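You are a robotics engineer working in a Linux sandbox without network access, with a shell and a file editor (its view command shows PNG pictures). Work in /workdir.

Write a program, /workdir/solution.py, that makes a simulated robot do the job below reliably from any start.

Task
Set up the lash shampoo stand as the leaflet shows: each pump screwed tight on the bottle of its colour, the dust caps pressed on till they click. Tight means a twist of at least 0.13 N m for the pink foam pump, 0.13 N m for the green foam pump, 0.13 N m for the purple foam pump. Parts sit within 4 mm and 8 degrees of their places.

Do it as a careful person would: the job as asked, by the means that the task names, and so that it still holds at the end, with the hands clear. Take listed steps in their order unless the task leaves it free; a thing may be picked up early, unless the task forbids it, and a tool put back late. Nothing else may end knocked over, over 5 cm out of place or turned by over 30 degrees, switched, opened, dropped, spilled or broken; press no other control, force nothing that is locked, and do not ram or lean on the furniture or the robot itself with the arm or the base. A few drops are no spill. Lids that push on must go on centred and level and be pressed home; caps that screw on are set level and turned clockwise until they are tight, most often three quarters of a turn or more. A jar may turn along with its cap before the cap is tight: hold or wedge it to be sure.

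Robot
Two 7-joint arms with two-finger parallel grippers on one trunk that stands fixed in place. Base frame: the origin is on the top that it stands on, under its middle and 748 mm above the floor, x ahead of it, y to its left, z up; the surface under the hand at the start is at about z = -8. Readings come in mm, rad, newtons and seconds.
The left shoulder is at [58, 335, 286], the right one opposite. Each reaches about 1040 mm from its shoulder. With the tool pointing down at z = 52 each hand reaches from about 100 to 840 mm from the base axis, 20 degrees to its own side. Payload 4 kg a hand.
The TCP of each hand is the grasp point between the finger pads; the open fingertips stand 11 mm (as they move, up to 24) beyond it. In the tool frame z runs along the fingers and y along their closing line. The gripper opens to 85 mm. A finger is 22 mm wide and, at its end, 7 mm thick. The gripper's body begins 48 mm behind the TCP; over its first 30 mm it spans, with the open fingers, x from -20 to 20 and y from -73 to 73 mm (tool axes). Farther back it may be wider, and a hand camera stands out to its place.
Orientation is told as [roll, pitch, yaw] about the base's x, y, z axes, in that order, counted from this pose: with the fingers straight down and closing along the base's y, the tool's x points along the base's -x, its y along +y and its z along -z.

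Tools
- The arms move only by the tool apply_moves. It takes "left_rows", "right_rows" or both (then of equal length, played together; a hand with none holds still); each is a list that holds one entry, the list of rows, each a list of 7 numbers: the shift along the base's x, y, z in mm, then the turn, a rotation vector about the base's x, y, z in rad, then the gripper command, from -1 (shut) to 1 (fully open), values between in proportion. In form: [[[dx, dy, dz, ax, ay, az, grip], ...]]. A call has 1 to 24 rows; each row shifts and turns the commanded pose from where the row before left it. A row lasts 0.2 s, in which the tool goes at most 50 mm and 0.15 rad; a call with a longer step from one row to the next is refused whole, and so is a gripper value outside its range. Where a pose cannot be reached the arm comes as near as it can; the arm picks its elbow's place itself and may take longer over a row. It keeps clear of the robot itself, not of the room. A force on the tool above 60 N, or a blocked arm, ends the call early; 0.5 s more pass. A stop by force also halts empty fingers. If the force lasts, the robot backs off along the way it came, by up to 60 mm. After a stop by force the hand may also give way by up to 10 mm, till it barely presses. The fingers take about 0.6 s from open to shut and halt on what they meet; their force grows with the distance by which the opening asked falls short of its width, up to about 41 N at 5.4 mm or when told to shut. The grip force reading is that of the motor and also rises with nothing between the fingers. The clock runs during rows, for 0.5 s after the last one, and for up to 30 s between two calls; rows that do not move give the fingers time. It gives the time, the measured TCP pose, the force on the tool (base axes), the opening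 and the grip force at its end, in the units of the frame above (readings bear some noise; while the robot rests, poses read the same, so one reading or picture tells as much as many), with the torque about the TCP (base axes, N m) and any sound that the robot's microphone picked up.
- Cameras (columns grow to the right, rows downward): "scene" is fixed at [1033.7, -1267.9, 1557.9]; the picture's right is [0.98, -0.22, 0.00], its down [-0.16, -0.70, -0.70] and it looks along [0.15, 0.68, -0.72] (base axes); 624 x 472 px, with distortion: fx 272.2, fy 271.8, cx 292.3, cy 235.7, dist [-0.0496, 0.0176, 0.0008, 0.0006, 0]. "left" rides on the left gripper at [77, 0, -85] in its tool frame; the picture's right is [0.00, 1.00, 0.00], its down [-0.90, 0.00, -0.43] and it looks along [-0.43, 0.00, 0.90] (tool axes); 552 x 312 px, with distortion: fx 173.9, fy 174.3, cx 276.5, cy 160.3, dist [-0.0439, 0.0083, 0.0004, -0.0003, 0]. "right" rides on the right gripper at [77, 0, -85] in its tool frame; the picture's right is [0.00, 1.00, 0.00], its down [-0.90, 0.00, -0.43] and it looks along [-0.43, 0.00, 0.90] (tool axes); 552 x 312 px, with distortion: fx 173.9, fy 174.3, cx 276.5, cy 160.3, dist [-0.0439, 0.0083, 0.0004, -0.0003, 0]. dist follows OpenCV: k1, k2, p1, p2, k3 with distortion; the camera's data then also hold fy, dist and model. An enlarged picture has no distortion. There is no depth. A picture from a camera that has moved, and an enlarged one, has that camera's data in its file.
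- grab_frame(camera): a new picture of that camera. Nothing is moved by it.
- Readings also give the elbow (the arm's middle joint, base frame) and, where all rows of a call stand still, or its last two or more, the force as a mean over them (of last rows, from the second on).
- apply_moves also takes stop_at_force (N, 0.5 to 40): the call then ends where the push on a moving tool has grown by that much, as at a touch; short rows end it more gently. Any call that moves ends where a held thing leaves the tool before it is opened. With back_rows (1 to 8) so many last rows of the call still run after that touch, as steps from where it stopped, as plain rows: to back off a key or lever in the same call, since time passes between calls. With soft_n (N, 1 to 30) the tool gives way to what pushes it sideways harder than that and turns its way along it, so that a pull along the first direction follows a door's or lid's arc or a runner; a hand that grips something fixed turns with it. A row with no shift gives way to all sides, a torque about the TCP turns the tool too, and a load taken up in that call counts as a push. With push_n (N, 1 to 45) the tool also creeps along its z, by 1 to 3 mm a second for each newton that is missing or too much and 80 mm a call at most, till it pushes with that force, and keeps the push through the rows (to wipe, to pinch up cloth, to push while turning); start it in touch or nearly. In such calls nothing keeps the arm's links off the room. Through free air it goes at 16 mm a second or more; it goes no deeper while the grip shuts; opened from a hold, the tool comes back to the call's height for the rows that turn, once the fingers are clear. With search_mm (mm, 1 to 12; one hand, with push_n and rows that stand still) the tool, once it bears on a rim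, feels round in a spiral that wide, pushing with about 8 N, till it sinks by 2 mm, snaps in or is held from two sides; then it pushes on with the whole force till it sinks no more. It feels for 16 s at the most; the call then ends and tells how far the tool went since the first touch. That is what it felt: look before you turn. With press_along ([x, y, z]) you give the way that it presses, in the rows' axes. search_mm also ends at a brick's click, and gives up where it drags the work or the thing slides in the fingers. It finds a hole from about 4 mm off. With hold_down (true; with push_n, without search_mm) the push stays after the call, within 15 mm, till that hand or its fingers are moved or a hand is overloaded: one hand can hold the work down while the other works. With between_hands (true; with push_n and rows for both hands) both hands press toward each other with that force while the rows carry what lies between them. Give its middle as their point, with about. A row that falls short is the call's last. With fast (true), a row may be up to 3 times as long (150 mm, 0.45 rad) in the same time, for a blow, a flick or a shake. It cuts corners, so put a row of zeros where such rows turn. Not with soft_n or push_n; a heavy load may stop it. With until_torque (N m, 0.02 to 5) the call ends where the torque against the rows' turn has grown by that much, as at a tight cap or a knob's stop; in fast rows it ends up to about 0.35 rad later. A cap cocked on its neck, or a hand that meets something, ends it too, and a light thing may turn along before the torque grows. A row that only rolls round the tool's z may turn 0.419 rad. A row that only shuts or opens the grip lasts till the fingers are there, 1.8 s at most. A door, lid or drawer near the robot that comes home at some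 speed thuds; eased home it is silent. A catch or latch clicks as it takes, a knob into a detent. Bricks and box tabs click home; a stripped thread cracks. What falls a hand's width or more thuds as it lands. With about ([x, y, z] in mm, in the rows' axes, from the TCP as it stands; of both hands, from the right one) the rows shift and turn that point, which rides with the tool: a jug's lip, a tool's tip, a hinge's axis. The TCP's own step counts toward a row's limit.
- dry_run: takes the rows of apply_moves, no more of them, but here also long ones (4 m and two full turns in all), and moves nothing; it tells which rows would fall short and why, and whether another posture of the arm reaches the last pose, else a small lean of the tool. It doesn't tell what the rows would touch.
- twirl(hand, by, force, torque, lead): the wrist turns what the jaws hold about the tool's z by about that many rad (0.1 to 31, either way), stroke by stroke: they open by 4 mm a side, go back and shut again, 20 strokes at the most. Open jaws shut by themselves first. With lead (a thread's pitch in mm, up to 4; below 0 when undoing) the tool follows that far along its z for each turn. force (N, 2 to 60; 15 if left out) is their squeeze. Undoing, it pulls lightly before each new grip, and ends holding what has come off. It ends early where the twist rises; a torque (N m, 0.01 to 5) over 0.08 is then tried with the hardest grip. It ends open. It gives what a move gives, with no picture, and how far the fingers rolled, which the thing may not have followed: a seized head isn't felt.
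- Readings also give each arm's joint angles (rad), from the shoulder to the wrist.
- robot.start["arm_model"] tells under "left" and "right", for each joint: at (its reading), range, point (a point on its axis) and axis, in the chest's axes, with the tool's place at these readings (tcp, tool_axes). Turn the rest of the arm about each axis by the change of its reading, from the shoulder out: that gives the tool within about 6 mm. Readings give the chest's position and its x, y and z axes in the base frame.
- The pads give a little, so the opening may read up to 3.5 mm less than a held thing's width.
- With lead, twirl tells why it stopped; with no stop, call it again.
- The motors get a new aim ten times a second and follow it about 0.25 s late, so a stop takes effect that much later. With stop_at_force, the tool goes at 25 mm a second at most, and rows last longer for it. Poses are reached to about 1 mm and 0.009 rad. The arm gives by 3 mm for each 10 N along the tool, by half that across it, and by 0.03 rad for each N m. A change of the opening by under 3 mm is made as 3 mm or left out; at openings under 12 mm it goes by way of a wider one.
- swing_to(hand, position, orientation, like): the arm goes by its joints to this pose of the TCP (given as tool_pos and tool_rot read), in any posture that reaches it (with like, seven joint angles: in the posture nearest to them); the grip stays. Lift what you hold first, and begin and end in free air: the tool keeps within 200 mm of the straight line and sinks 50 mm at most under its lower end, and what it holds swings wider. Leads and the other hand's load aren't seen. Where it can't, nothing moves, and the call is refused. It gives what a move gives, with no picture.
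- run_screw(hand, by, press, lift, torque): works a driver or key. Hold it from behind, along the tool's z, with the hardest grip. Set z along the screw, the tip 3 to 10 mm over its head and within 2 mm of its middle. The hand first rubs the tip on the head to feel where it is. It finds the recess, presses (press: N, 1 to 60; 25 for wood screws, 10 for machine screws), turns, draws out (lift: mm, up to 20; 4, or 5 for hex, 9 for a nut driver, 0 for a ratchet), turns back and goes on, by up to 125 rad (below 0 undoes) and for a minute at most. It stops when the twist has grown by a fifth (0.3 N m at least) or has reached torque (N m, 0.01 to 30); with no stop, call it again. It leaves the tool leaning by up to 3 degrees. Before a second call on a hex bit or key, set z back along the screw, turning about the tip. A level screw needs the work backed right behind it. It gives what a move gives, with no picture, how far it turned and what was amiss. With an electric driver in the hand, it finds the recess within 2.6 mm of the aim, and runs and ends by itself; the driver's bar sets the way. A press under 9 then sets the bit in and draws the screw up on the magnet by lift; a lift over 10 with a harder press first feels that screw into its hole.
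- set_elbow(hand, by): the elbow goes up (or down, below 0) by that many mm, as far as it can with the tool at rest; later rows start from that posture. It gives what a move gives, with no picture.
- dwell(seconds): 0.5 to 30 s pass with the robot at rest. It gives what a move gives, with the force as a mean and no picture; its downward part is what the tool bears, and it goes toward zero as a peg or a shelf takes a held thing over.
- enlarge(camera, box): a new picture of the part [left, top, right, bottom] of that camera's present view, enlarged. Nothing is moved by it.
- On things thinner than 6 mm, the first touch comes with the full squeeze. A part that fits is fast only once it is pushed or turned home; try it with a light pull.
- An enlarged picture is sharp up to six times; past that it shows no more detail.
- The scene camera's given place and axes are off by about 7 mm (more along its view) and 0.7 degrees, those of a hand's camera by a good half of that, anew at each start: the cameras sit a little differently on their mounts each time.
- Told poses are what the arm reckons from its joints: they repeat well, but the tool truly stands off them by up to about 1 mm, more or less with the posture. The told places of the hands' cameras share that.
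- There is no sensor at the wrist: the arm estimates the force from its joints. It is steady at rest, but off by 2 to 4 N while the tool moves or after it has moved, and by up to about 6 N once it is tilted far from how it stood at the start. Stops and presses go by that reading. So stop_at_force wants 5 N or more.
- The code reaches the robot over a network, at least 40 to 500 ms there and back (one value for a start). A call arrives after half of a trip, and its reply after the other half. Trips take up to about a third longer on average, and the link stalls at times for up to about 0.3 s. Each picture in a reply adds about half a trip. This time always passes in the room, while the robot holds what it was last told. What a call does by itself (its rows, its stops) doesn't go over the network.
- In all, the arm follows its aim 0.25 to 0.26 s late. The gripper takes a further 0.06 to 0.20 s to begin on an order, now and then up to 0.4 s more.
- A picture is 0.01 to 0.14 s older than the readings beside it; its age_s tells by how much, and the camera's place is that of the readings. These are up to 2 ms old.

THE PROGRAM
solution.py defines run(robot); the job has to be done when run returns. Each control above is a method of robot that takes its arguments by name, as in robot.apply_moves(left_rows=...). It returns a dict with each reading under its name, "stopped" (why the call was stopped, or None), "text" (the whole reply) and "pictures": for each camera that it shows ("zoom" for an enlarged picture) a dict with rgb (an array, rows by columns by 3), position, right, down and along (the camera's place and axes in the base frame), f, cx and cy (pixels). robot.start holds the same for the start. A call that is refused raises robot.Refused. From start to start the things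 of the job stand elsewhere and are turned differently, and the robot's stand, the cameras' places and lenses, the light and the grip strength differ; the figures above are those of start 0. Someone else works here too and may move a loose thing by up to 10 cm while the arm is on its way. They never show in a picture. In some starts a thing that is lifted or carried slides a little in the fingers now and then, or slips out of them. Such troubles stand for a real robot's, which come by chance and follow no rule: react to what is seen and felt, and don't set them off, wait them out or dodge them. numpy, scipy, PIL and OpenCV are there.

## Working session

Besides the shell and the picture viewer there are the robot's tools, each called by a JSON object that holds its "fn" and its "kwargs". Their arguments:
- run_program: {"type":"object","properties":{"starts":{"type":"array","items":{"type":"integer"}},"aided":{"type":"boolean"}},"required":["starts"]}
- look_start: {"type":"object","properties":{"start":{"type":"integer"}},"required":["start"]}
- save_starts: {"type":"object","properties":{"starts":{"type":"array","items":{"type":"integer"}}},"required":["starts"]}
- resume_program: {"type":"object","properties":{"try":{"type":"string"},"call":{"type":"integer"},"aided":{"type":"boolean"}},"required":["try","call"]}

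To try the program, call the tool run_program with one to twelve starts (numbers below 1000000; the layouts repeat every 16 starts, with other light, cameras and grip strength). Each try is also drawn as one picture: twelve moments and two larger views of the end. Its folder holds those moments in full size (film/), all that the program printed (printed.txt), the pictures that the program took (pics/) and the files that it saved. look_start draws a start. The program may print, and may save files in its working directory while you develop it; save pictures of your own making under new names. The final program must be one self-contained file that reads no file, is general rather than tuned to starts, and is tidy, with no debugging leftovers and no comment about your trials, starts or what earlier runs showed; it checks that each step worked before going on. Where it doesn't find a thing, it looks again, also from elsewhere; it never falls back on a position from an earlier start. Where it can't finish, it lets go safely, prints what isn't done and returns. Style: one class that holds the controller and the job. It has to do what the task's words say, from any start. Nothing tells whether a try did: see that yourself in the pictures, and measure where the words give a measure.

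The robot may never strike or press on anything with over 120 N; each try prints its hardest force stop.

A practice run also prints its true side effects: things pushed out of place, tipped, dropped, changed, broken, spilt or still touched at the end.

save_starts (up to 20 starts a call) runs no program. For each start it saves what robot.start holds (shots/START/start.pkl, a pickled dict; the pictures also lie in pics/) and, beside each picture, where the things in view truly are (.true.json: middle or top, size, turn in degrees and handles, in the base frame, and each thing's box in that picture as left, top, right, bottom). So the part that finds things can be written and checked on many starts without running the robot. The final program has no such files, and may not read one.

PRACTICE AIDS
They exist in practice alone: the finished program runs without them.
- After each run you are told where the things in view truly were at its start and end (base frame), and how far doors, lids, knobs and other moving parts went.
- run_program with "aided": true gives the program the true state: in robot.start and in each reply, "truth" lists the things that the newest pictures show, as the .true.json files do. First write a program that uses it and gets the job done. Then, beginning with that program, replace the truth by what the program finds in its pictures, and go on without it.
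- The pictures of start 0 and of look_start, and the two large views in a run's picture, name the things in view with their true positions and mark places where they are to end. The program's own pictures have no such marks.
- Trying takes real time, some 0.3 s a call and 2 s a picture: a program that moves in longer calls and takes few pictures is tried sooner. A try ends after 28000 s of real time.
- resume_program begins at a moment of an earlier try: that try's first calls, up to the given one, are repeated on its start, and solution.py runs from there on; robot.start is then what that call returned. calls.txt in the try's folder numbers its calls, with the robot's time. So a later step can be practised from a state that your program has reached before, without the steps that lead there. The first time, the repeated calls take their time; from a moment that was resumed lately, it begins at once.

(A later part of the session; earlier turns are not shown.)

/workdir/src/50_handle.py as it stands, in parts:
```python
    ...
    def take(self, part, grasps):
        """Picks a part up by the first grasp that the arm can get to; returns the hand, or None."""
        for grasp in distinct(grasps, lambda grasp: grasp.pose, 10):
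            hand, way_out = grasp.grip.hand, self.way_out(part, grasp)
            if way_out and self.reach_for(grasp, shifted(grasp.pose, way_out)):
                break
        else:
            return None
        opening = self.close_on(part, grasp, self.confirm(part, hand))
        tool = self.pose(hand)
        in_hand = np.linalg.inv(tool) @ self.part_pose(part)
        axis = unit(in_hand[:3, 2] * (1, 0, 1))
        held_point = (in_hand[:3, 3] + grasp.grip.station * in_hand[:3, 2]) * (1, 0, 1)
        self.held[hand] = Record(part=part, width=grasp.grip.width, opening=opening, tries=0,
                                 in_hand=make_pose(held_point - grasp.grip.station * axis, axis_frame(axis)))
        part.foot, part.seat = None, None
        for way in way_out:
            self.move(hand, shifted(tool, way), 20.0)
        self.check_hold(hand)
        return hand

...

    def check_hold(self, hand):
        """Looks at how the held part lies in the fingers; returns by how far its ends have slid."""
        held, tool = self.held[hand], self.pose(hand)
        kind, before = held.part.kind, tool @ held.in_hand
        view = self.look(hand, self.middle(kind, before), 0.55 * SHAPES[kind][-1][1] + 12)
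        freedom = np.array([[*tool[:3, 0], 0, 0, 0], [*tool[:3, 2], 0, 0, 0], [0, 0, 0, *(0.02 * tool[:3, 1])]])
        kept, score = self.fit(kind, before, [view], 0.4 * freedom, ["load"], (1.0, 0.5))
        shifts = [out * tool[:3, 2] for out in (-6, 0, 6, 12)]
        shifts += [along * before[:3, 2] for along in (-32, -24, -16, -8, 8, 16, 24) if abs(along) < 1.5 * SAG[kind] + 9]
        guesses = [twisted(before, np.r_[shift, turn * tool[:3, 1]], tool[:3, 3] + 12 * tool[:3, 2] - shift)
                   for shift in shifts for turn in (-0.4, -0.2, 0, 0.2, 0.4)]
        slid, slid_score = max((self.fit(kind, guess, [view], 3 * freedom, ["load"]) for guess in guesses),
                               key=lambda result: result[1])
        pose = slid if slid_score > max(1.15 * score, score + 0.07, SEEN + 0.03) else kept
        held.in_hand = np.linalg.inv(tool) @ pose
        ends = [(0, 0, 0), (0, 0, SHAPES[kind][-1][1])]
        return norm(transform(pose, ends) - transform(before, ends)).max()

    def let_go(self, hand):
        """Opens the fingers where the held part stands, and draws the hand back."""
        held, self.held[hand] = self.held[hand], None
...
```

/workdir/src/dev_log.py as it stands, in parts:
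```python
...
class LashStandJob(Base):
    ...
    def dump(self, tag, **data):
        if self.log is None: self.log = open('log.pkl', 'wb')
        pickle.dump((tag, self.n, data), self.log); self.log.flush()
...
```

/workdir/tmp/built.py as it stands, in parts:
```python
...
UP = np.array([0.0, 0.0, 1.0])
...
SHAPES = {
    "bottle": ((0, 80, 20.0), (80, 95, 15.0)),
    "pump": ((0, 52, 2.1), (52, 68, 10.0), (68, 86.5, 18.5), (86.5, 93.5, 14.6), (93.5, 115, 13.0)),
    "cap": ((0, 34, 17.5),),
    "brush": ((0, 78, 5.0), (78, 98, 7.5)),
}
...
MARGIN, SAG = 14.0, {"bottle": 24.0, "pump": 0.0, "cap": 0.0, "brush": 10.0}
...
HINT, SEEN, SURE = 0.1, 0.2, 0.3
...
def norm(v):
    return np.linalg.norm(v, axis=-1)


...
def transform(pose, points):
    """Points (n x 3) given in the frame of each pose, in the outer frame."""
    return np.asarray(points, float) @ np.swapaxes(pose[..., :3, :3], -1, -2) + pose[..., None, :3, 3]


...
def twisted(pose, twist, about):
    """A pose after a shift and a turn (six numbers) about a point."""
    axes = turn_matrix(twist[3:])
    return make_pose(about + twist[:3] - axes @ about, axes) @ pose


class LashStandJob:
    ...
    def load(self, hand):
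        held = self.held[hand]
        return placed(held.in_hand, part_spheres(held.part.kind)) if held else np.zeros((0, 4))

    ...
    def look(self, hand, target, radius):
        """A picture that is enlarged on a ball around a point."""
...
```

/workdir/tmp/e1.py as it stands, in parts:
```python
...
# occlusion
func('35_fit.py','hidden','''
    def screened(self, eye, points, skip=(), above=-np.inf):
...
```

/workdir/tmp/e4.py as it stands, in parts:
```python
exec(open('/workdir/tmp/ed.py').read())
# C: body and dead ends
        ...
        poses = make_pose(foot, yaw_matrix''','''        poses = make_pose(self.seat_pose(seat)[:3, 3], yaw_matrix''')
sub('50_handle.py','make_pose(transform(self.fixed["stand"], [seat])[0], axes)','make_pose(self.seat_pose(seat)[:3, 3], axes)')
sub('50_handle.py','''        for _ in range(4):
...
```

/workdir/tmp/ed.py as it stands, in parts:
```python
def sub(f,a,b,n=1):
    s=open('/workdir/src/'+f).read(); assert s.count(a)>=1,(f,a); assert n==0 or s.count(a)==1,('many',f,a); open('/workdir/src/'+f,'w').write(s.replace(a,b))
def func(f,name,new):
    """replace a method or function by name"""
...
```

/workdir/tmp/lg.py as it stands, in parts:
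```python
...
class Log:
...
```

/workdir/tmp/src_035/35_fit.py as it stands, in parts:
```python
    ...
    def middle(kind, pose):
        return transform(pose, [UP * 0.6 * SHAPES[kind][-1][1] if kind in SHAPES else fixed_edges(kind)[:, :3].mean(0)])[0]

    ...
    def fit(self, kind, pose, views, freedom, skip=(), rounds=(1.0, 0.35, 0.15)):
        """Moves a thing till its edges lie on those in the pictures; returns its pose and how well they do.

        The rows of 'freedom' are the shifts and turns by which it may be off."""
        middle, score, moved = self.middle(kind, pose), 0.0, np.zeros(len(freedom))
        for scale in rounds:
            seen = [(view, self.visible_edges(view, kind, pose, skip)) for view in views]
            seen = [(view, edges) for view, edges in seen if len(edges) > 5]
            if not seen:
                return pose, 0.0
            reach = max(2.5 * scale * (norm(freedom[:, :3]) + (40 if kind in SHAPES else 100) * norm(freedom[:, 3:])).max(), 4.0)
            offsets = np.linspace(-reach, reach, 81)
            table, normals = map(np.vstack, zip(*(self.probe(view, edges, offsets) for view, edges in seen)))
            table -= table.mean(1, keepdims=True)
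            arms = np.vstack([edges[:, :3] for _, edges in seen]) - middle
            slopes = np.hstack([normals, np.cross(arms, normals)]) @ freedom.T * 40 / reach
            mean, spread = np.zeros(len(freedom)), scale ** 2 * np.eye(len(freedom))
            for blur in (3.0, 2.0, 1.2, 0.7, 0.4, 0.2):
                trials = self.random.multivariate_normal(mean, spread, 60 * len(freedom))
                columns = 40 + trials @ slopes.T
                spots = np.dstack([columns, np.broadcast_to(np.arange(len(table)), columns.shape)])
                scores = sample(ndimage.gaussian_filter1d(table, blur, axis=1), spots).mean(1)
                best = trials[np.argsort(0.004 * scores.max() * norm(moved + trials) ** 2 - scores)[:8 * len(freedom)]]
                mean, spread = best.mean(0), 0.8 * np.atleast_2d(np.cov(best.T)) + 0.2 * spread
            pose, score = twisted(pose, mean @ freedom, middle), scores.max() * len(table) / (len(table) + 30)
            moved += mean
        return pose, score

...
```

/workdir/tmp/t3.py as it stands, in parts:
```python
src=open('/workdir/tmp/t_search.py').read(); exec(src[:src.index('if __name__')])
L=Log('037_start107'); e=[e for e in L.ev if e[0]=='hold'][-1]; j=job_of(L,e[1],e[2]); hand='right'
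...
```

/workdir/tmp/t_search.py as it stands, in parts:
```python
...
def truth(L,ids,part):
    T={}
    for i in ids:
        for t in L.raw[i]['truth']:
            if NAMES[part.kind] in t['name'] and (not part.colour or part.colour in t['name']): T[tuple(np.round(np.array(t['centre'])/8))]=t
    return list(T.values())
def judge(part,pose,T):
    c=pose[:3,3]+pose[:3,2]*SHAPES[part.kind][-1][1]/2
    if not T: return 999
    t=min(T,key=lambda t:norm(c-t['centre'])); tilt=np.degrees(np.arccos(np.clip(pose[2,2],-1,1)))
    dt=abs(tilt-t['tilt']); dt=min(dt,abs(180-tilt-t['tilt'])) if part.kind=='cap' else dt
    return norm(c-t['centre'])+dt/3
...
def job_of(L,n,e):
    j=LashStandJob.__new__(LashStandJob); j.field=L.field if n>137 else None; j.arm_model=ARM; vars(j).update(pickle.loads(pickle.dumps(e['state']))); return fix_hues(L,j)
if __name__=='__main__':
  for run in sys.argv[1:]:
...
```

```bash
cd /workdir; cat > tmp/e5.py <<'EOF'
exec(open('/workdir/tmp/ed.py').read())
sub('35_fit.py','''            mean, spread = np.zeros(len(freedom)), scale''','''            telling = np.sqrt(norm(slopes))
            mean, spread = np.zeros(len(freedom)), scale''')
sub('35_fit.py','spots).mean(1)','spots) @ telling / telling.sum()')
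func('50_handle.py','check_hold','''
    def check_hold(self, hand):
        """Looks at how the held part lies in the fingers; returns by how far its ends have slid."""
        held, tool = self.held[hand], self.pose(hand)
        kind, before = held.part.kind, tool @ held.in_hand
        view = self.look(hand, self.middle(kind, before), 0.55 * SHAPES[kind][-1][1] + 12)
        x, y, z = tool[:3, :3].T
        sliding = np.array([[*x, 0, 0, 0], [*z, 0, 0, 0], [0, 0, 0, *(0.02 * y)]])
        play = np.array([[*(0.4 * y), 0, 0, 0], [0, 0, 0, *(0.004 * np.cross(y, before[:3, 2]))]])
        kept, score = self.fit(kind, before, [view], np.vstack([0.4 * sliding, play]), ["load"], (1.0, 0.5))
        shifts = [out * z for out in (-6, 0, 6, 12)]
        shifts += [along * before[:3, 2] for along in (-40, -32, -24, -16, -8, 8, 16, 24) if abs(along) < 1.5 * SAG[kind] + 9]
        guesses = [twisted(kept, np.r_[shift, turn * y], tool[:3, 3] + 12 * z - shift) for shift in shifts for turn in (-0.4, -0.2, 0, 0.2, 0.4)]
        slid, slid_score = max((self.fit(kind, guess, [view], np.vstack([3 * sliding, play]), ["load"]) for guess in guesses),
                               key=lambda result: result[1])
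        pose = slid if slid_score > max(1.15 * score, score + 0.07, SEEN + 0.03) else kept
        held.in_hand = np.linalg.inv(tool) @ pose
        ends = [(0, 0, 0), (0, 0, SHAPES[kind][-1][1])]
        return norm(transform(pose, ends) - transform(before, ends)).max()
''')
EOF
python3 tmp/e5.py
cat > tmp/t_hold.py <<'EOF'
src=open('/workdir/tmp/t_search.py').read(); exec(src[:src.index('if __name__')])
rng=np.random.default_rng(1); OUT=[]
for run in sys.argv[2:]:
    L=Log(run); cnt={}
    for tag,n,e in L.ev:
        if tag!='hold': continue
        for pert in (0,1):
            j=job_of(L,n,e); hand=e['hand']; held=j.held[hand]; kind=held.part.kind; v=L.view(e['views'][0]); tool=v.tool; ref=tool@e['after']
            T=truth(L,e['views'],held.part); e0=judge(held.part,ref,T)
            if pert:
                if e0>3: continue
                held.in_hand=np.linalg.inv(tool)@twisted(ref,np.r_[rng.uniform(-2,10)*UP-tool[:3,1]*0,rng.uniform(-.25,.25)*tool[:3,1]],tool[:3,3]+6*tool[:3,2]); held.in_hand[1,3]=0
            R=[]; f=j.fit; j.fit=lambda *a,**k: R.append(f(*a,**k)) or R[-1]; j.look=lambda *a: v; before=tool@held.in_hand
            j.check_hold(hand)
            OUT.append(dict(run=run,n=n,kind=kind,pert=pert,e0=e0,ref=ref,before=before,R=R,J=[judge(held.part,p,T) for p,s in R]))
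        L.cache={}
pickle.dump(OUT,open(sys.argv[1],'wb'))
EOF
cat > tmp/t_hold2.py <<'EOF'
import pickle,numpy as np
np.set_printoptions(precision=2,suppress=True,linewidth=220)
D=pickle.load(open('/workdir/tmp/h1.pkl','rb'))+pickle.load(open('/workdir/tmp/h2.pkl','rb'))
N=np.linalg.norm
for kind in('bottle','pump','cap','brush'):
  for pert in(0,1):
    C=[d for d in D if d['kind']==kind and d['pert']==pert and d['e0']<=3]; A=[]
    for d in C:
        k=1+np.argmax([s for p,s in d['R'][1:]]); A.append([d['R'][0][1],d['R'][k][1],d['R'][k][1]-d['R'][0][1],N(d['R'][0][0][:3,3]-d['ref'][:3,3]),N(d['R'][k][0][:3,3]-d['ref'][:3,3])])
    A=np.array(A); print(kind,pert,len(A)); 
    for i,nm in enumerate(('kept','slid','gain','kept foot err','slid foot err')): print('   ',nm,np.percentile(A[:,i],(0,10,50,90,100)))
for d in D:
    if d['e0']>3 and d['e0']<100:
        k=1+np.argmax([s for p,s in d['R'][1:]]); print(d['run'],d['n'],d['kind'],f"kept {d['R'][0][1]:.2f}/{d['J'][0]:.0f} slid {d['R'][k][1]:.2f}/{d['J'][k]:.0f}")
EOF
(python3 tmp/t_hold.py tmp/h1.pkl 037_start107 037_start101 034_start68 035_start92 &  python3 tmp/t_hold.py tmp/h2.pkl 037_start109 035_start81 035_start94 037_start112; wait); python3 tmp/t_hold2.py
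```

```text
bottle 0 52
    kept [0.08 0.38 0.41 0.44 0.45]
    slid [0.36 0.4  0.43 0.46 0.48]
    gain [0.01 0.01 0.02 0.04 0.29]
    kept foot err [ 0.02  0.09  0.3   1.13 10.72]
    slid foot err [0.03 0.08 0.37 1.28 1.75]
bottle 1 52
    kept [0.05 0.06 0.13 0.36 0.41]
    slid [0.33 0.38 0.42 0.45 0.47]
    gain [0.02 0.08 0.26 0.37 0.39]
    kept foot err [ 0.56  1.42  7.93 15.3  17.52]
    slid foot err [0.03 0.13 0.36 1.28 2.06]
pump 0 97
    kept [0.11 0.23 0.33 0.42 0.45]
    slid [0.2  0.26 0.35 0.4  0.45]
    gain [-0.05 -0.03  0.01  0.04  0.19]
    kept foot err [0.03 0.19 0.51 1.3  5.34]
    slid foot err [ 0.16  0.36  0.85  4.49 25.66]
pump 1 97
    kept [0.04 0.08 0.16 0.31 0.42]
    slid [0.2  0.26 0.35 0.4  0.45]
    gain [-0.05  0.03  0.16  0.25  0.33]
    kept foot err [ 0.38  2.35 10.82 17.65 24.33]
    slid foot err [ 0.15  0.36  0.86  3.77 28.34]
cap 0 60
    kept [0.09 0.18 0.24 0.31 0.36]
    slid [0.17 0.23 0.3  0.36 0.41]
    gain [0.   0.02 0.04 0.1  0.19]
    kept foot err [ 0.03  0.16  0.65  1.84 10.73]
    slid foot err [ 0.05  0.2   0.84  2.53 15.14]
cap 1 60
    kept [0.05 0.07 0.12 0.21 0.28]
    slid [0.15 0.22 0.29 0.35 0.4 ]
    gain [0.02 0.05 0.17 0.23 0.29]
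    kept foot err [ 0.18  0.9   5.85  9.03 11.55]
    slid foot err [0.09 0.16 0.87 2.57 4.84]
brush 0 37
    kept [0.1  0.16 0.23 0.31 0.34]
    slid [0.2  0.22 0.28 0.37 0.39]
    gain [0.01 0.03 0.05 0.1  0.12]
    kept foot err [0.08 0.13 0.57 1.41 2.94]
    slid foot err [ 0.17  0.45  3.17 13.38 19.62]
brush 1 37
    kept [0.07 0.09 0.15 0.29 0.34]
    slid [0.19 0.22 0.28 0.37 0.39]
    gain [0.   0.05 0.11 0.19 0.22]
    kept foot err [ 0.22  4.13  9.53 14.75 23.29]
    slid foot err [ 0.17  0.3   3.82 11.53 17.24]
037_start101 251 bottle kept 0.07/45 slid 0.35/2
034_start68 195 bottle kept 0.13/22 slid 0.35/2
034_start68 205 bottle kept 0.08/25 slid 0.20/43
034_start68 866 cap kept 0.25/1 slid 0.29/1
034_start68 927 cap kept 0.22/1 slid 0.24/1
034_start68 979 brush kept 0.34/2 slid 0.36/3
035_start92 1762 cap kept 0.22/1 slid 0.25/1
035_start92 1898 cap kept 0.19/8 slid 0.19/9
035_start92 1910 cap kept 0.13/9 slid 0.23/1
035_start92 1922 cap kept 0.11/10 slid 0.29/1
035_start92 1933 cap kept 0.12/12 slid 0.28/1
035_start92 1948 cap kept 0.08/12 slid 0.30/1
035_start92 1959 cap kept 0.11/6 slid 0.23/10
035_start92 1968 cap kept 0.09/6 slid 0.25/4
035_start92 2247 brush kept 0.25/3 slid 0.29/2
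035_start92 2250 brush kept 0.19/33 slid 0.36/23
035_start92 2334 brush kept 0.23/8 slid 0.27/27
035_start92 2338 brush kept 0.34/23 slid 0.31/27
035_start92 2373 brush kept 0.18/4 slid 0.26/18
035_start92 2379 brush kept 0.27/4 slid 0.30/1
035_start92 2387 brush kept 0.28/4 slid 0.31/4
035_start92 2419 brush kept 0.28/5 slid 0.31/5
035_start92 2450 brush kept 0.27/6 slid 0.29/7
035_start92 2482 brush kept 0.28/8 slid 0.29/8
035_start92 2505 brush kept 0.26/9 slid 0.30/3
035_start92 2513 brush kept 0.24/9 slid 0.29/2
035_start92 2545 brush kept 0.27/10 slid 0.27/2
035_start92 2575 brush kept 0.29/11 slid 0.31/3
035_start92 2608 brush kept 0.28/12 slid 0.30/3
035_start92 2633 brush kept 0.25/12 slid 0.29/1
035_start92 2660 brush kept 0.09/11 slid 0.27/10
035_start92 2666 brush kept 0.14/11 slid 0.29/6
035_start92 2673 brush kept 0.08/11 slid 0.29/3
035_start92 2678 brush kept 0.18/3 slid 0.27/5
035_start92 2685 brush kept 0.23/5 slid 0.30/5
035_start92 2717 brush kept 0.24/4 slid 0.30/6
035_start81 292 bottle kept 0.35/2 slid 0.38/2
035_start81 297 bottle kept 0.39/2 slid 0.42/2
035_start81 377 pump kept 0.22/4 slid 0.35/3
035_start81 573 pump kept 0.25/1 slid 0.28/6
035_start81 759 pump kept 0.33/2 slid 0.36/3
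035_start81 1144 cap kept 0.24/1 slid 0.36/2
035_start81 1275 brush kept 0.32/1 slid 0.40/4
```

```bash
cd /workdir; ls; wc -l src/*; cat mk.sh; cat src/00_head.py
```

```text
__pycache__
base.py
build.sh
exp.py
mk.sh
mont.py
pics
runs
shots
solution.py
src
start0
tmp
   409 src/00_head.py
   291 src/10_motion.py
   153 src/20_grasp.py
    91 src/30_camera.py
   115 src/35_fit.py
    61 src/38_depth.py
   187 src/40_find.py
   190 src/45_locate.py
   211 src/50_handle.py
   192 src/60_job.py
    36 src/dev_exp.py
   143 src/dev_log.py
    17 src/dev_truth.py
    11 src/x0.py
    19 src/x1.py
    30 src/x2.py
  2156 total
#!/bin/bash
# ./mk.sh            dev build;  ./mk.sh final ; ./mk.sh RUN CALL  resume build
cd /workdir/src
if [ "$1" = final ]; then cat [0-9]*.py > ../solution.py
else cat [0-9]*.py dev_log.py > ../solution.py; [ -n "$2" ] && echo "RESUME = ('$1', $2)" >> ../solution.py; fi
python3 -m py_compile ../solution.py && wc -l ../solution.py
"""Sets up the lash shampoo stand in the leaflet's order: bottles, pumps, dust caps, brushes.

Lengths are in mm, angles in rad. Poses are 4 x 4 matrices in the base frame. Every loose part
is a body of revolution, given by its foot point and its axis; a "station" is a distance from
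the foot along that axis.
"""
import contextlib
import functools
import itertools
import re
from types import SimpleNamespace as Record

import cv2
import numpy as np
from scipy import ndimage
from scipy.optimize import least_squares
from scipy.spatial import ConvexHull
from scipy.spatial.distance import cdist
from scipy.spatial.transform import Rotation

HANDS = ("left", "right")
SIDES, OTHER = {"left": 1, "right": -1}, {"left": "right", "right": "left"}
COLOURS = ("pink", "green", "purple")
UP = np.array([0.0, 0.0, 1.0])
TOOL_DOWN = np.diag([-1.0, 1.0, -1.0])
UPPER_ARM, FOREARM, WRIST_TO_TCP, ELBOW_OUT = 420.8, 314.3, 309.5, 0.45
# The robot's mast and the bases of its arms as upright cylinders: x, y, top, radius.
BODY = ((0.0, 0.0, 700.0, 65.0), (60.0, 330.0, 380.0, 75.0), (60.0, -330.0, 380.0, 75.0))

# A hand camera in its tool frame (right, down, along, place), and a line of sight that clears the fingers.
CAMERA_MOUNT = np.array([[0, -0.9027, -0.4303, 77], [1, 0, 0, 0], [0, -0.4303, 0.9027, -85], [0, 0, 0, 1.0]])
SIGHT_LINE = np.array([-0.2, 0.0, 0.98])
PICTURE_SIZE, CONTRAST_UNIT = (552, 312), 10000
# The survey goes on at a height above all that stands on the table; its stops are x, y and an outward lean.
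SAFE_HEIGHT = 340.0
SURVEY_STOPS = {
    "left": ((330, 300, 0), (440, 480, 0), (480, 340, 0), (600, 480, 0.2), (740, 400, 0.35), (620, 290, 0.2),
             (720, 180, 0.35), (520, 160, 0)),
    "right": ((230, -390, 0), (250, -250, 0), (400, -380, 0), (400, -190, -0.1), (560, -240, 0.1), (660, -110, 0.3),
              (480, -60, 0), (330, -70, 0)),
}

# Maps of the table top cover these x and y.
MAP_CELL = 2.0
MAP_X, MAP_Y = np.arange(40, 1120, MAP_CELL), np.arange(-560, 860, MAP_CELL)

# The stand, in a frame on the middle of its top.
STAND_SIZE = np.array([210.0, 90.0, 32.0])
POCKETS = ((-68.0, 12.0), (0.0, 12.0), (68.0, 12.0))
DOTS = ((-68.0, -26.0), (0.0, -26.0), (68.0, -26.0))
BRUSH_HOLES = ((-34.0, -28.0), (34.0, -28.0))
POCKET_RADIUS, DOT_RADIUS, BRUSH_HOLE_RADIUS, POCKET_DEPTH = 20.7, 5.0, 5.3, 24.5

# The trays, in a frame on the table under their middle.
TRAY_SIZE, TRAY_FLOOR, TRAY_RIM = np.array([250.0, 280.0]), 6.0, 12.0
RACK_SIZE, RACK_Y, RACK_HOLES, RACK_HOLE_RADIUS = np.array([220.0, 44.0, 82.0]), 70.0, (-72.0, 0.0, 72.0), 11.5
SOCKETS, SOCKET_RADII, SOCKET_HEIGHT = ((-40.0, 60.0), (40.0, 60.0)), (6.2, 10.0), 30.0

# The leaflet's board, in a frame under the middle of its lower edge.
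LEAFLET_SIZE, LEAFLET_SLOPE = np.array([420.0, 297.0, 8.0]), np.radians(63)

# Each kind of part as a stack of cylinders: first station, last station, radius.
SHAPES = {
    "bottle": ((0, 80, 20.0), (80, 95, 15.0)),
    "pump": ((0, 52, 2.1), (52, 68, 10.0), (68, 86.5, 18.5), (86.5, 93.5, 14.6), (93.5, 115, 13.0)),
    "cap": ((0, 34, 17.5),),
    "brush": ((0, 78, 5.0), (78, 98, 7.5)),
}
# The same more finely, for the cameras: station, radius, and whether that circle shows as a line.
PROFILES = {
    "bottle": ((0, 18, 0), (2, 19.8, 0), (37, 20.1, 1), (67, 20.1, 1), (75.3, 19.8, 0), (79, 18.3, 0), (81, 14.3, 0),
               (95, 14.7, 0), (95, 11.8, 1)),
    "pump": ((0, 2.2, 1), (53, 2.3, 0), (53, 4.3, 1), (62.5, 10, 0), (68.5, 10, 0), (68.5, 18.5, 1), (85, 18.7, 0),
             (86, 17.9, 0), (86, 14.8, 1), (92.2, 14.7, 0), (93, 13.6, 0), (93, 7, 0), (104.7, 7, 0),
             (104.7, 10.3, 1), (113.8, 10.4, 0)),
    "cap": ((0, 17.3, 1), (33.2, 17.1, 1)),
    "brush": ((0, 3.2, 0), (58, 4.8, 1), (75.7, 5.2, 1), (88.7, 7.6, 0), (94, 7, 0), (98, 3.2, 0)),
}
# How each kind may rest: the station by which it is spotted, its height over the table, the axis's upward part.
RESTS = {
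    "bottle": ((86, 90, 1.0), (19, 23, 0.0)),
    "pump": ((77, 23, 0.0), (77, 23, -0.3), (77, 91, 1.0), (77, 41, -1.0)),
    "cap": ((33, 36, 1.0), (17, 20, 0.0)),
    "brush": ((88, 94, 1.0), (50, 8, 0.0)),
}
# The same for a part that has fallen onto other things or leans on them.
ODD_RESTS = {
    "bottle": ((86, 118, 1.0), (86, 105, 0.9), (86, 75, 0.7), (86, 50, 0.35), (19, 52, 0.0), (19, 45, -0.4), (19, 80, -1.0)),
    "pump": ((77, 25, -0.6), (77, 35, -0.85), (77, 45, 0.5), (77, 52, 0.0), (77, 60, -0.7), (77, 80, 0.85), (77, 102, 0.0),
             (77, 112, 0.85), (77, 118, 0.3), (77, 105, -0.8)),
    "cap": ((33, 65, 1.0), (17, 50, 0.0), (33, 115, 1.0), (17, 100, 0.0), (33, 141, 1.0), (17, 125, 0.0)),
    "brush": ((50, 37, 0.0), (50, 24, 0.35), (50, 24, -0.35), (50, 45, 0.75), (50, 45, -0.75), (50, 75, 0.8), (50, 95, 0.0)),
}
# The rough hue of each colour; the dots on the stand tell it more exactly.
HUES = {"pink": 0.3, "green": -2.25, "purple": 1.0}
# Where the pads may take each kind: station, width there, reluctance. Only the first serves to fit it.
HOLDS = {
    "bottle": ((62.0, 40.0, 0.0), (40.0, 40.0, 0.5), (88.0, 30.0, 2.0), (15.0, 40.0, 2.0)),
    "pump": ((77.5, 37.0, 0.0), (109.0, 20.5, 3.5), (38.0, 4.5, 3.5), (15.0, 4.5, 4.5)),
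    "cap": ((21.0, 35.0, 0.0), (13.0, 35.0, 0.5)),
    "brush": ((62.0, 11.0, 0.0), (40.0, 10.0, 1.0), (15.0, 9.0, 2.0)),
}
BRACING_HOLDS = ((45.0, 40.0, 0.0), (55.0, 40.0, 0.0), (64.0, 40.0, 0.0))
CAP_FLIP = np.array([[1, 0, 0, 0], [0, -1, 0, 0], [0, 0, -1, 33.2], [0, 0, 0, 1]])
SQUEEZE = {"bottle": 10.0, "pump": 10.0, "cap": 4.5, "brush": 10.0}
# Each kind's seat: the height of its foot over the stand's top, and the way down to it from where it first enters.
SEAT_HEIGHT = {"bottle": -24.5, "pump": -8.5, "cap": 74.0, "brush": -24.0}
SEAT_WAY = {"bottle": 24.5, "pump": 79.0, "cap": 29.0, "brush": 24.0}
# The gap that is kept from things on the way, and how far each kind may slide down in the fingers.
MARGIN, SAG = 14.0, {"bottle": 24.0, "pump": 0.0, "cap": 0.0, "brush": 10.0}
PUSH_LENGTHS = (20.0, 40.0)
# A pump is turned by its shoulder while the fingertips bear on its collar and keep it level. The other hand
# holds the bottle; where it can't, a harder push jams the bottle in its pocket.
THREAD_TRAVEL, THREAD_TURNS, COLLAR_TOP, SHOULDER_WIDTH = 4.5, 1.5, 86.5, 29.2
TIGHT_TWIST, SCREW_PUSH, JAM_PUSH, CAP_PUSH = 0.13, 15.0, 45.0, 45.0
# Scores of a fit from which a thing may be there, is taken to be there, and needs no second thought.
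HINT, SEEN, SURE = 0.1, 0.2, 0.3
ATTEMPTS = 9


class Trouble(Exception):
    """A step did not work out."""


def unit(v):
    v = np.asarray(v, float)
    return v / np.maximum(np.linalg.norm(v, axis=-1, keepdims=True), 1e-9)


def norm(v):
    return np.linalg.norm(v, axis=-1)


def turn_matrix(rotvec):
    rotvec = np.asarray(rotvec, float)
    return Rotation.from_rotvec(rotvec.reshape(-1, 3)).as_matrix().reshape(rotvec.shape[:-1] + (3, 3))


def yaw_matrix(angle):
    return turn_matrix(np.multiply.outer(angle, UP))


def heading(angle):
    return np.stack([np.cos(angle), np.sin(angle), np.zeros_like(angle, float)], -1)


def make_pose(position, axes):
    position, axes = np.asarray(position, float), np.asarray(axes, float)
    pose = np.zeros(np.broadcast_shapes(position.shape[:-1], axes.shape[:-2]) + (4, 4))
    pose[..., :3, :3], pose[..., :3, 3], pose[..., 3, 3] = axes, position, 1.0
    return pose


def shifted(pose, by):
    return make_pose(pose[..., :3, 3] + by, pose[..., :3, :3])


def transform(pose, points):
    """Points (n x 3) given in the frame of each pose, in the outer frame."""
    return np.asarray(points, float) @ np.swapaxes(pose[..., :3, :3], -1, -2) + pose[..., None, :3, 3]


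def axis_frame(axis):
    """Axes whose z is the given one and whose x is as near to straight up as it can be."""
    x = UP - axis * axis[2] if abs(axis[2]) < 0.95 else np.array([1.0, 0, 0]) - axis * axis[0]
    x = unit(x)
    return np.stack([x, np.cross(axis, x), axis], -1)


def zyz_angles(axes):
    """The turns about z, the new y and the newest z that lead to these axes."""
    return np.stack([np.arctan2(axes[..., 1, 2], axes[..., 0, 2]), np.arccos(np.clip(axes[..., 2, 2], -1, 1)),
                     np.arctan2(axes[..., 2, 1], -axes[..., 2, 0])], -1)


def turn_between(poses, pose):
    """The angles by which poses are turned from another."""
    return np.arccos(np.clip(((poses[..., :3, :3] * pose[:3, :3]).sum((-2, -1)) - 1) / 2, -1, 1))


def nearness(poses, others, turn, shift):
    """For each pose, how many of the others lie within about this turn and shift of it."""
    return sum(np.exp(-(turn_between(poses, other) / turn) ** 2 - (norm(poses[:, :3, 3] - other[:3, 3]) / shift) ** 2) for other in others)


def distinct(options, pose_of, count, shift=60):
    """The first options whose poses differ clearly from those before them."""
    chosen = []
    for option in options:
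        pose = pose_of(option)
        if len(chosen) < count and all(turn_between(pose, other) > 0.25 or norm(pose[:3, 3] - other[:3, 3]) > shift for other in chosen):
            chosen.append(pose)
            yield option


def pose_steps(path):
    """Shifts and rotation vectors between successive poses."""
    turns = path[1:, :3, :3] @ np.swapaxes(path[:-1, :3, :3], -1, -2)
    return np.hstack([np.diff(path[:, :3, 3], axis=0), Rotation.from_matrix(turns).as_rotvec()])


def leg(start, goal, stride):
    """The rows of a straight move that starts and ends gently."""
    whole = pose_steps(np.array([start, goal]))[0]
    count = int(np.ceil(1.2 * max(norm(whole[:3]) / stride, norm(whole[3:]) / 0.14)))
    weights = np.r_[0.45, np.ones(count - 1), 0.45] if count > 2 else np.ones(max(count, 1))
    return np.outer(weights / weights.sum(), whole)


def fingertip(opening):
    """How far the fingertips stand beyond the TCP."""
    return np.sqrt(57.0 ** 2 - (opening / 2 - 5.8) ** 2) - 32.6


def hand_spheres(opening):
    """Spheres (x, y, z, radius) in the tool frame that cover the fingers, hand, camera and wrist."""
    half, tip = opening / 2, fingertip(opening)
    finger = [(x, half + 3.5, tip - back, 3.6) for x in (-8, 0, 8) for back in (3, 11)]
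    finger += [(x, half + 6, tip - back, 6.5) for x in (-5, 5) for back in (20, 31)]
    finger += [(x, half + 11, tip - 45, 13) for x in (-7, 7)]
    finger += [(0, (half + 78) / 2, tip - 60, 14), (0, 53 + opening / 8, -68, 13), (0, 24, -72, 24)]
    body = [(0, 0, -70, 22), (0, 0, -102, 42), (-42, 0, -100, 24), (80, 0, -90, 20), (56, 0, -106, 16),
            (64, -28, -135, 24), (64, 0, -135, 24), (64, 28, -135, 24), (48, 0, -165, 24)]
    body += [(0, 0, z, 44) for z in (-140, -180, -220, -260)] + [(0, 0, -305, 54)]
    return np.array(finger + [(x, -y, z, r) for x, y, z, r in finger] + body, float)


@functools.cache
def part_spheres(kind):
    """Spheres (x, y, z, radius) in a part's own frame that roughly fill it."""
    spheres = []
    for first, last, radius in SHAPES[kind]:
        inset = min(radius, (last - first) / 2)
        count = int((last - first - 2 * inset) / 10) + 2
        spheres += [(0, 0, s, radius) for s in np.unique(np.linspace(first + inset, last - inset, count))]
    return np.array(spheres, float)


def placed(pose, spheres):
    return np.column_stack([transform(pose, spheres[:, :3]), spheres[:, 3]])


def apart(covers, cover):
    """The least gap between each of several sets of spheres and one other set, all given as middles and radii."""
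    gaps = (cdist(covers[0].reshape(-1, 3), cover[0]) - cover[1]).min(1)
    return (gaps.reshape(covers[0].shape[:-1]) - covers[1]).min(-1)


def ring(x, y, z, radius):
    """Points and tangents (n x 6) of a level circle."""
    out = heading(np.linspace(0, 2 * np.pi, int(8 + 1.6 * radius), endpoint=False))
    return np.hstack([(x, y, z) + radius * out, np.cross(UP, out)])


def rectangle(x, y, z, size):
    """Points and tangents (n x 6) of a level rectangle."""
    corners = (x, y, z) + np.array([(-1, -1, 0), (1, -1, 0), (1, 1, 0), (-1, 1, 0)]) * (size[0] / 2, size[1] / 2, 0)
    return np.array([(*point, *unit(b - a)) for a, b in zip(corners, np.roll(corners, -1, 0))
                     for point in np.linspace(a, b, int(norm(b - a) / 8))[1:-1]])


def leaflet_board():
    axes = turn_matrix([LEAFLET_SLOPE, 0, 0])
    return make_pose(axes[:, 1] * LEAFLET_SIZE[1] / 2, axes)


@functools.cache
def fixed_boxes(kind):
    """The boxes that make up the stand, a tray or the leaflet: the pose of each one's middle and half its size."""
    def box(x, y, top, size):
        return make_pose([x, y, top - size[2] / 2], np.eye(3)), np.array(size) / 2

    if kind == "stand":
        return [box(0, 0, 0, STAND_SIZE)]
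    if kind == "leaflet":
        return [(leaflet_board(), LEAFLET_SIZE / 2), box(0, 160, 220, (LEAFLET_SIZE[0], 70, 220))]
    if kind == "sockets":
        return [box(x, y, SOCKET_HEIGHT, (18, 18, SOCKET_HEIGHT)) for x, y in SOCKETS]
    if kind == "rack":
        legs = [box(side * (RACK_SIZE[0] / 2 - 2), RACK_Y, RACK_SIZE[2], (4, *RACK_SIZE[1:])) for side in (-1, 1)]
        return legs + [box(0, RACK_Y, RACK_SIZE[2], (*RACK_SIZE[:2], 4))]
    boxes = [box(0, 0, TRAY_FLOOR, (*TRAY_SIZE, TRAY_FLOOR))]
    for side in (-1, 1):
        boxes += [box(side * (TRAY_SIZE[0] / 2 - 2), 0, TRAY_RIM, (4, TRAY_SIZE[1], TRAY_RIM)),
                  box(0, side * (TRAY_SIZE[1] / 2 - 2), TRAY_RIM, (TRAY_SIZE[0], 4, TRAY_RIM))]
    return boxes


@functools.cache
def fixed_edges(kind):
    """The edges of the stand, a tray or the leaflet that show from above, in its own frame."""
    if kind == "leaflet":
        edges = rectangle(0, 0, 0, LEAFLET_SIZE)
        return np.hstack([transform(leaflet_board(), edges[:, :3]), edges[:, 3:] @ leaflet_board()[:3, :3].T])
    if kind == "stand":
        circles = ((POCKETS, POCKET_RADIUS), (DOTS, DOT_RADIUS), (BRUSH_HOLES, BRUSH_HOLE_RADIUS))
        return np.vstack([rectangle(0, 0, 0, STAND_SIZE)]
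                         + [ring(x, y, 0, radius) for places, radius in circles for x, y in places])
    if kind == "sockets":
        return np.vstack([ring(x, y, SOCKET_HEIGHT, radius) for x, y in SOCKETS for radius in SOCKET_RADII])
    if kind == "rack":
        return np.vstack([rectangle(0, RACK_Y, RACK_SIZE[2], RACK_SIZE)]
                         + [ring(x, RACK_Y, RACK_SIZE[2], RACK_HOLE_RADIUS) for x in RACK_HOLES])
    return np.vstack([rectangle(0, 0, TRAY_RIM, TRAY_SIZE), rectangle(0, 0, TRAY_RIM, TRAY_SIZE - 6),
                      rectangle(0, 0, 0, TRAY_SIZE)])


def part_edges(kind, eye):
    """The outline and the lines of a part that an eye sees; all in the part's frame."""
    profile = np.array(PROFILES[kind], float)
    stations, radii = np.r_[0, profile[:, 0], profile[-1, 0]], np.r_[0, profile[:, 1], 0]
    rise, flare = np.diff(stations), np.diff(radii)
    # A band of the surface faces the eye where rise * (eye . outward) exceeds its limit.
    limits = rise * radii[:-1] + flare * (eye[2] - stations[:-1])
    edges = []
    for k, (station, radius, shows) in enumerate(profile):
        circle = ring(0, 0, station, radius)
        faces = np.outer(circle[:, :2] @ eye[:2] / radius, rise[k:k + 2]) > limits[k:k + 2]
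        convex = rise[k] * flare[k + 1] < flare[k] * rise[k + 1]
        edges.append(circle[faces.any(1) & (bool(shows) | (convex & ~faces.all(1)))])
        if abs(limits[k]) < rise[k] * norm(eye[:2]) and rise[k] > 2:
            share = ((np.arange(rise[k] // 2) + 0.5) / (rise[k] // 2))[:, None]
            half_angle = np.arccos(limits[k] / (rise[k] * norm(eye[:2])))
            for out in heading(np.arctan2(eye[1], eye[0]) + np.array([half_angle, -half_angle])):
                along = rise[k] * UP + flare[k] * out
                points = stations[k] * UP + radii[k] * out + share * along
                edges.append(np.hstack([points, np.tile(unit(along), (len(share), 1))]))
    edges = np.vstack(edges)
    sight = unit(eye - edges[:, :3])
    rays = edges[:, None, :3] + np.geomspace(1, 90, 22)[:, None] * sight[:, None]
    inside = norm(rays[..., :2]) < np.interp(rays[..., 2], stations, radii) - 0.25
    return edges[~inside.any(1) & (norm(np.cross(edges[:, 3:], sight)) > 0.3)]


def edge_map(rgb):
    """Per pixel: the contrast of the edge there times the cosine and sine of twice its direction."""
    smooth = cv2.GaussianBlur(rgb.astype(np.float32), (0, 0), 1.0)
    bands = cv2.transform(smooth, np.array([[0.33, 0.34, 0.33], [0.7, -0.7, 0], [0, -0.7, 0.7]]))
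    across, down = (cv2.Sobel(bands, -1, *order, scale=1 / 8) for order in ((1, 0), (0, 1)))
    light = cv2.blur(bands[..., 0], (11, 11)) + 40
    squared = np.dstack([(down ** 2 - across ** 2).sum(2), -2 * (across * down).sum(2)])
    return squared * (CONTRAST_UNIT / light / np.sqrt(norm(squared) + 1e-6))[..., None]


def squared_edges(edges):
    edges = edges.astype(np.float32)
    return edges * np.hypot(edges[..., :1], edges[..., 1:])


def tint(rgb):
    """Per pixel: red and blue against green as one complex number, whose angle is the hue."""
    red, green, blue = np.moveaxis(np.log(rgb.astype(np.float32) + 10), -1, 0)
    return red - green + 1j * (blue - green)


def colour_map(rgb, hue):
    """Per pixel: how much it looks like a hue, from 0 to 1."""
    relative = tint(rgb) * np.complex64(np.exp(-1j * hue))
    return np.clip((np.abs(relative) - 0.16) / 0.12, 0, 1) * np.clip((0.42 - np.abs(np.angle(relative))) / 0.16, 0, 1)


def peaks(scores, apart, count):
    """Row and column of the highest local tops of a map."""
    tops = np.argwhere((scores == ndimage.maximum_filter(scores, int(2 * apart / MAP_CELL))) & (scores > 0))
    return tops[np.argsort(-scores[tuple(tops.T)])[:count]]


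def sample(image, pixels):
    """Values of an image at pixels (n x m x 2); zero outside it."""
    return cv2.remap(image, pixels.astype(np.float32), None, cv2.INTER_LINEAR)


def level_freedom(shift, rise, turn=0.0, tilt=0.0):
    """The shifts and turns, one to a row, by which a thing on the table may be off."""
    sizes = np.array([shift, shift, rise, tilt, tilt, turn], float)
    return np.diag(sizes)[sizes > 0]


def twisted(pose, twist, about):
    """A pose after a shift and a turn (six numbers) about a point."""
    axes = turn_matrix(twist[3:])
    return make_pose(about + twist[:3] - axes @ about, axes) @ pose


class LashStandJob:
    """The robot's controller and the job."""

    def __init__(self, robot):
        self.robot = robot
        self.state = dict(robot.start)
        self.arm_model = robot.start["arm_model"]
        self.opening = {hand: 85.0 for hand in HANDS}
        self.held = {hand: None for hand in HANDS}
        self.parked = set()
        self.dead_ends = {hand: [] for hand in HANDS}
        self.table = SAFE_HEIGHT - 60
        self.fixed = {}
        self.stand_in_doubt = False
        self.parts = [Record(kind=kind, colour=colour, foot=None, axis=UP, seat=None, seen_at=None, tried=[],
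                             missed_at=None, in_doubt=False, fast=False, failures=0)
                      for kind, colours in (("bottle", COLOURS), ("pump", COLOURS), ("brush", (None,) * 2), ("cap", (None,) * 3))
                      for colour in colours]
        self.pockets, self.hues = {}, {}
        self.clicks = 0
        self.field = None
        self.lenses = {hand: {key: picture[key] for key in ("f", "cx", "cy")} for hand, picture in robot.start["pictures"].items()}
        self.camera_error = {hand: np.eye(4) for hand in HANDS}
        self.random = np.random.default_rng(0)
```

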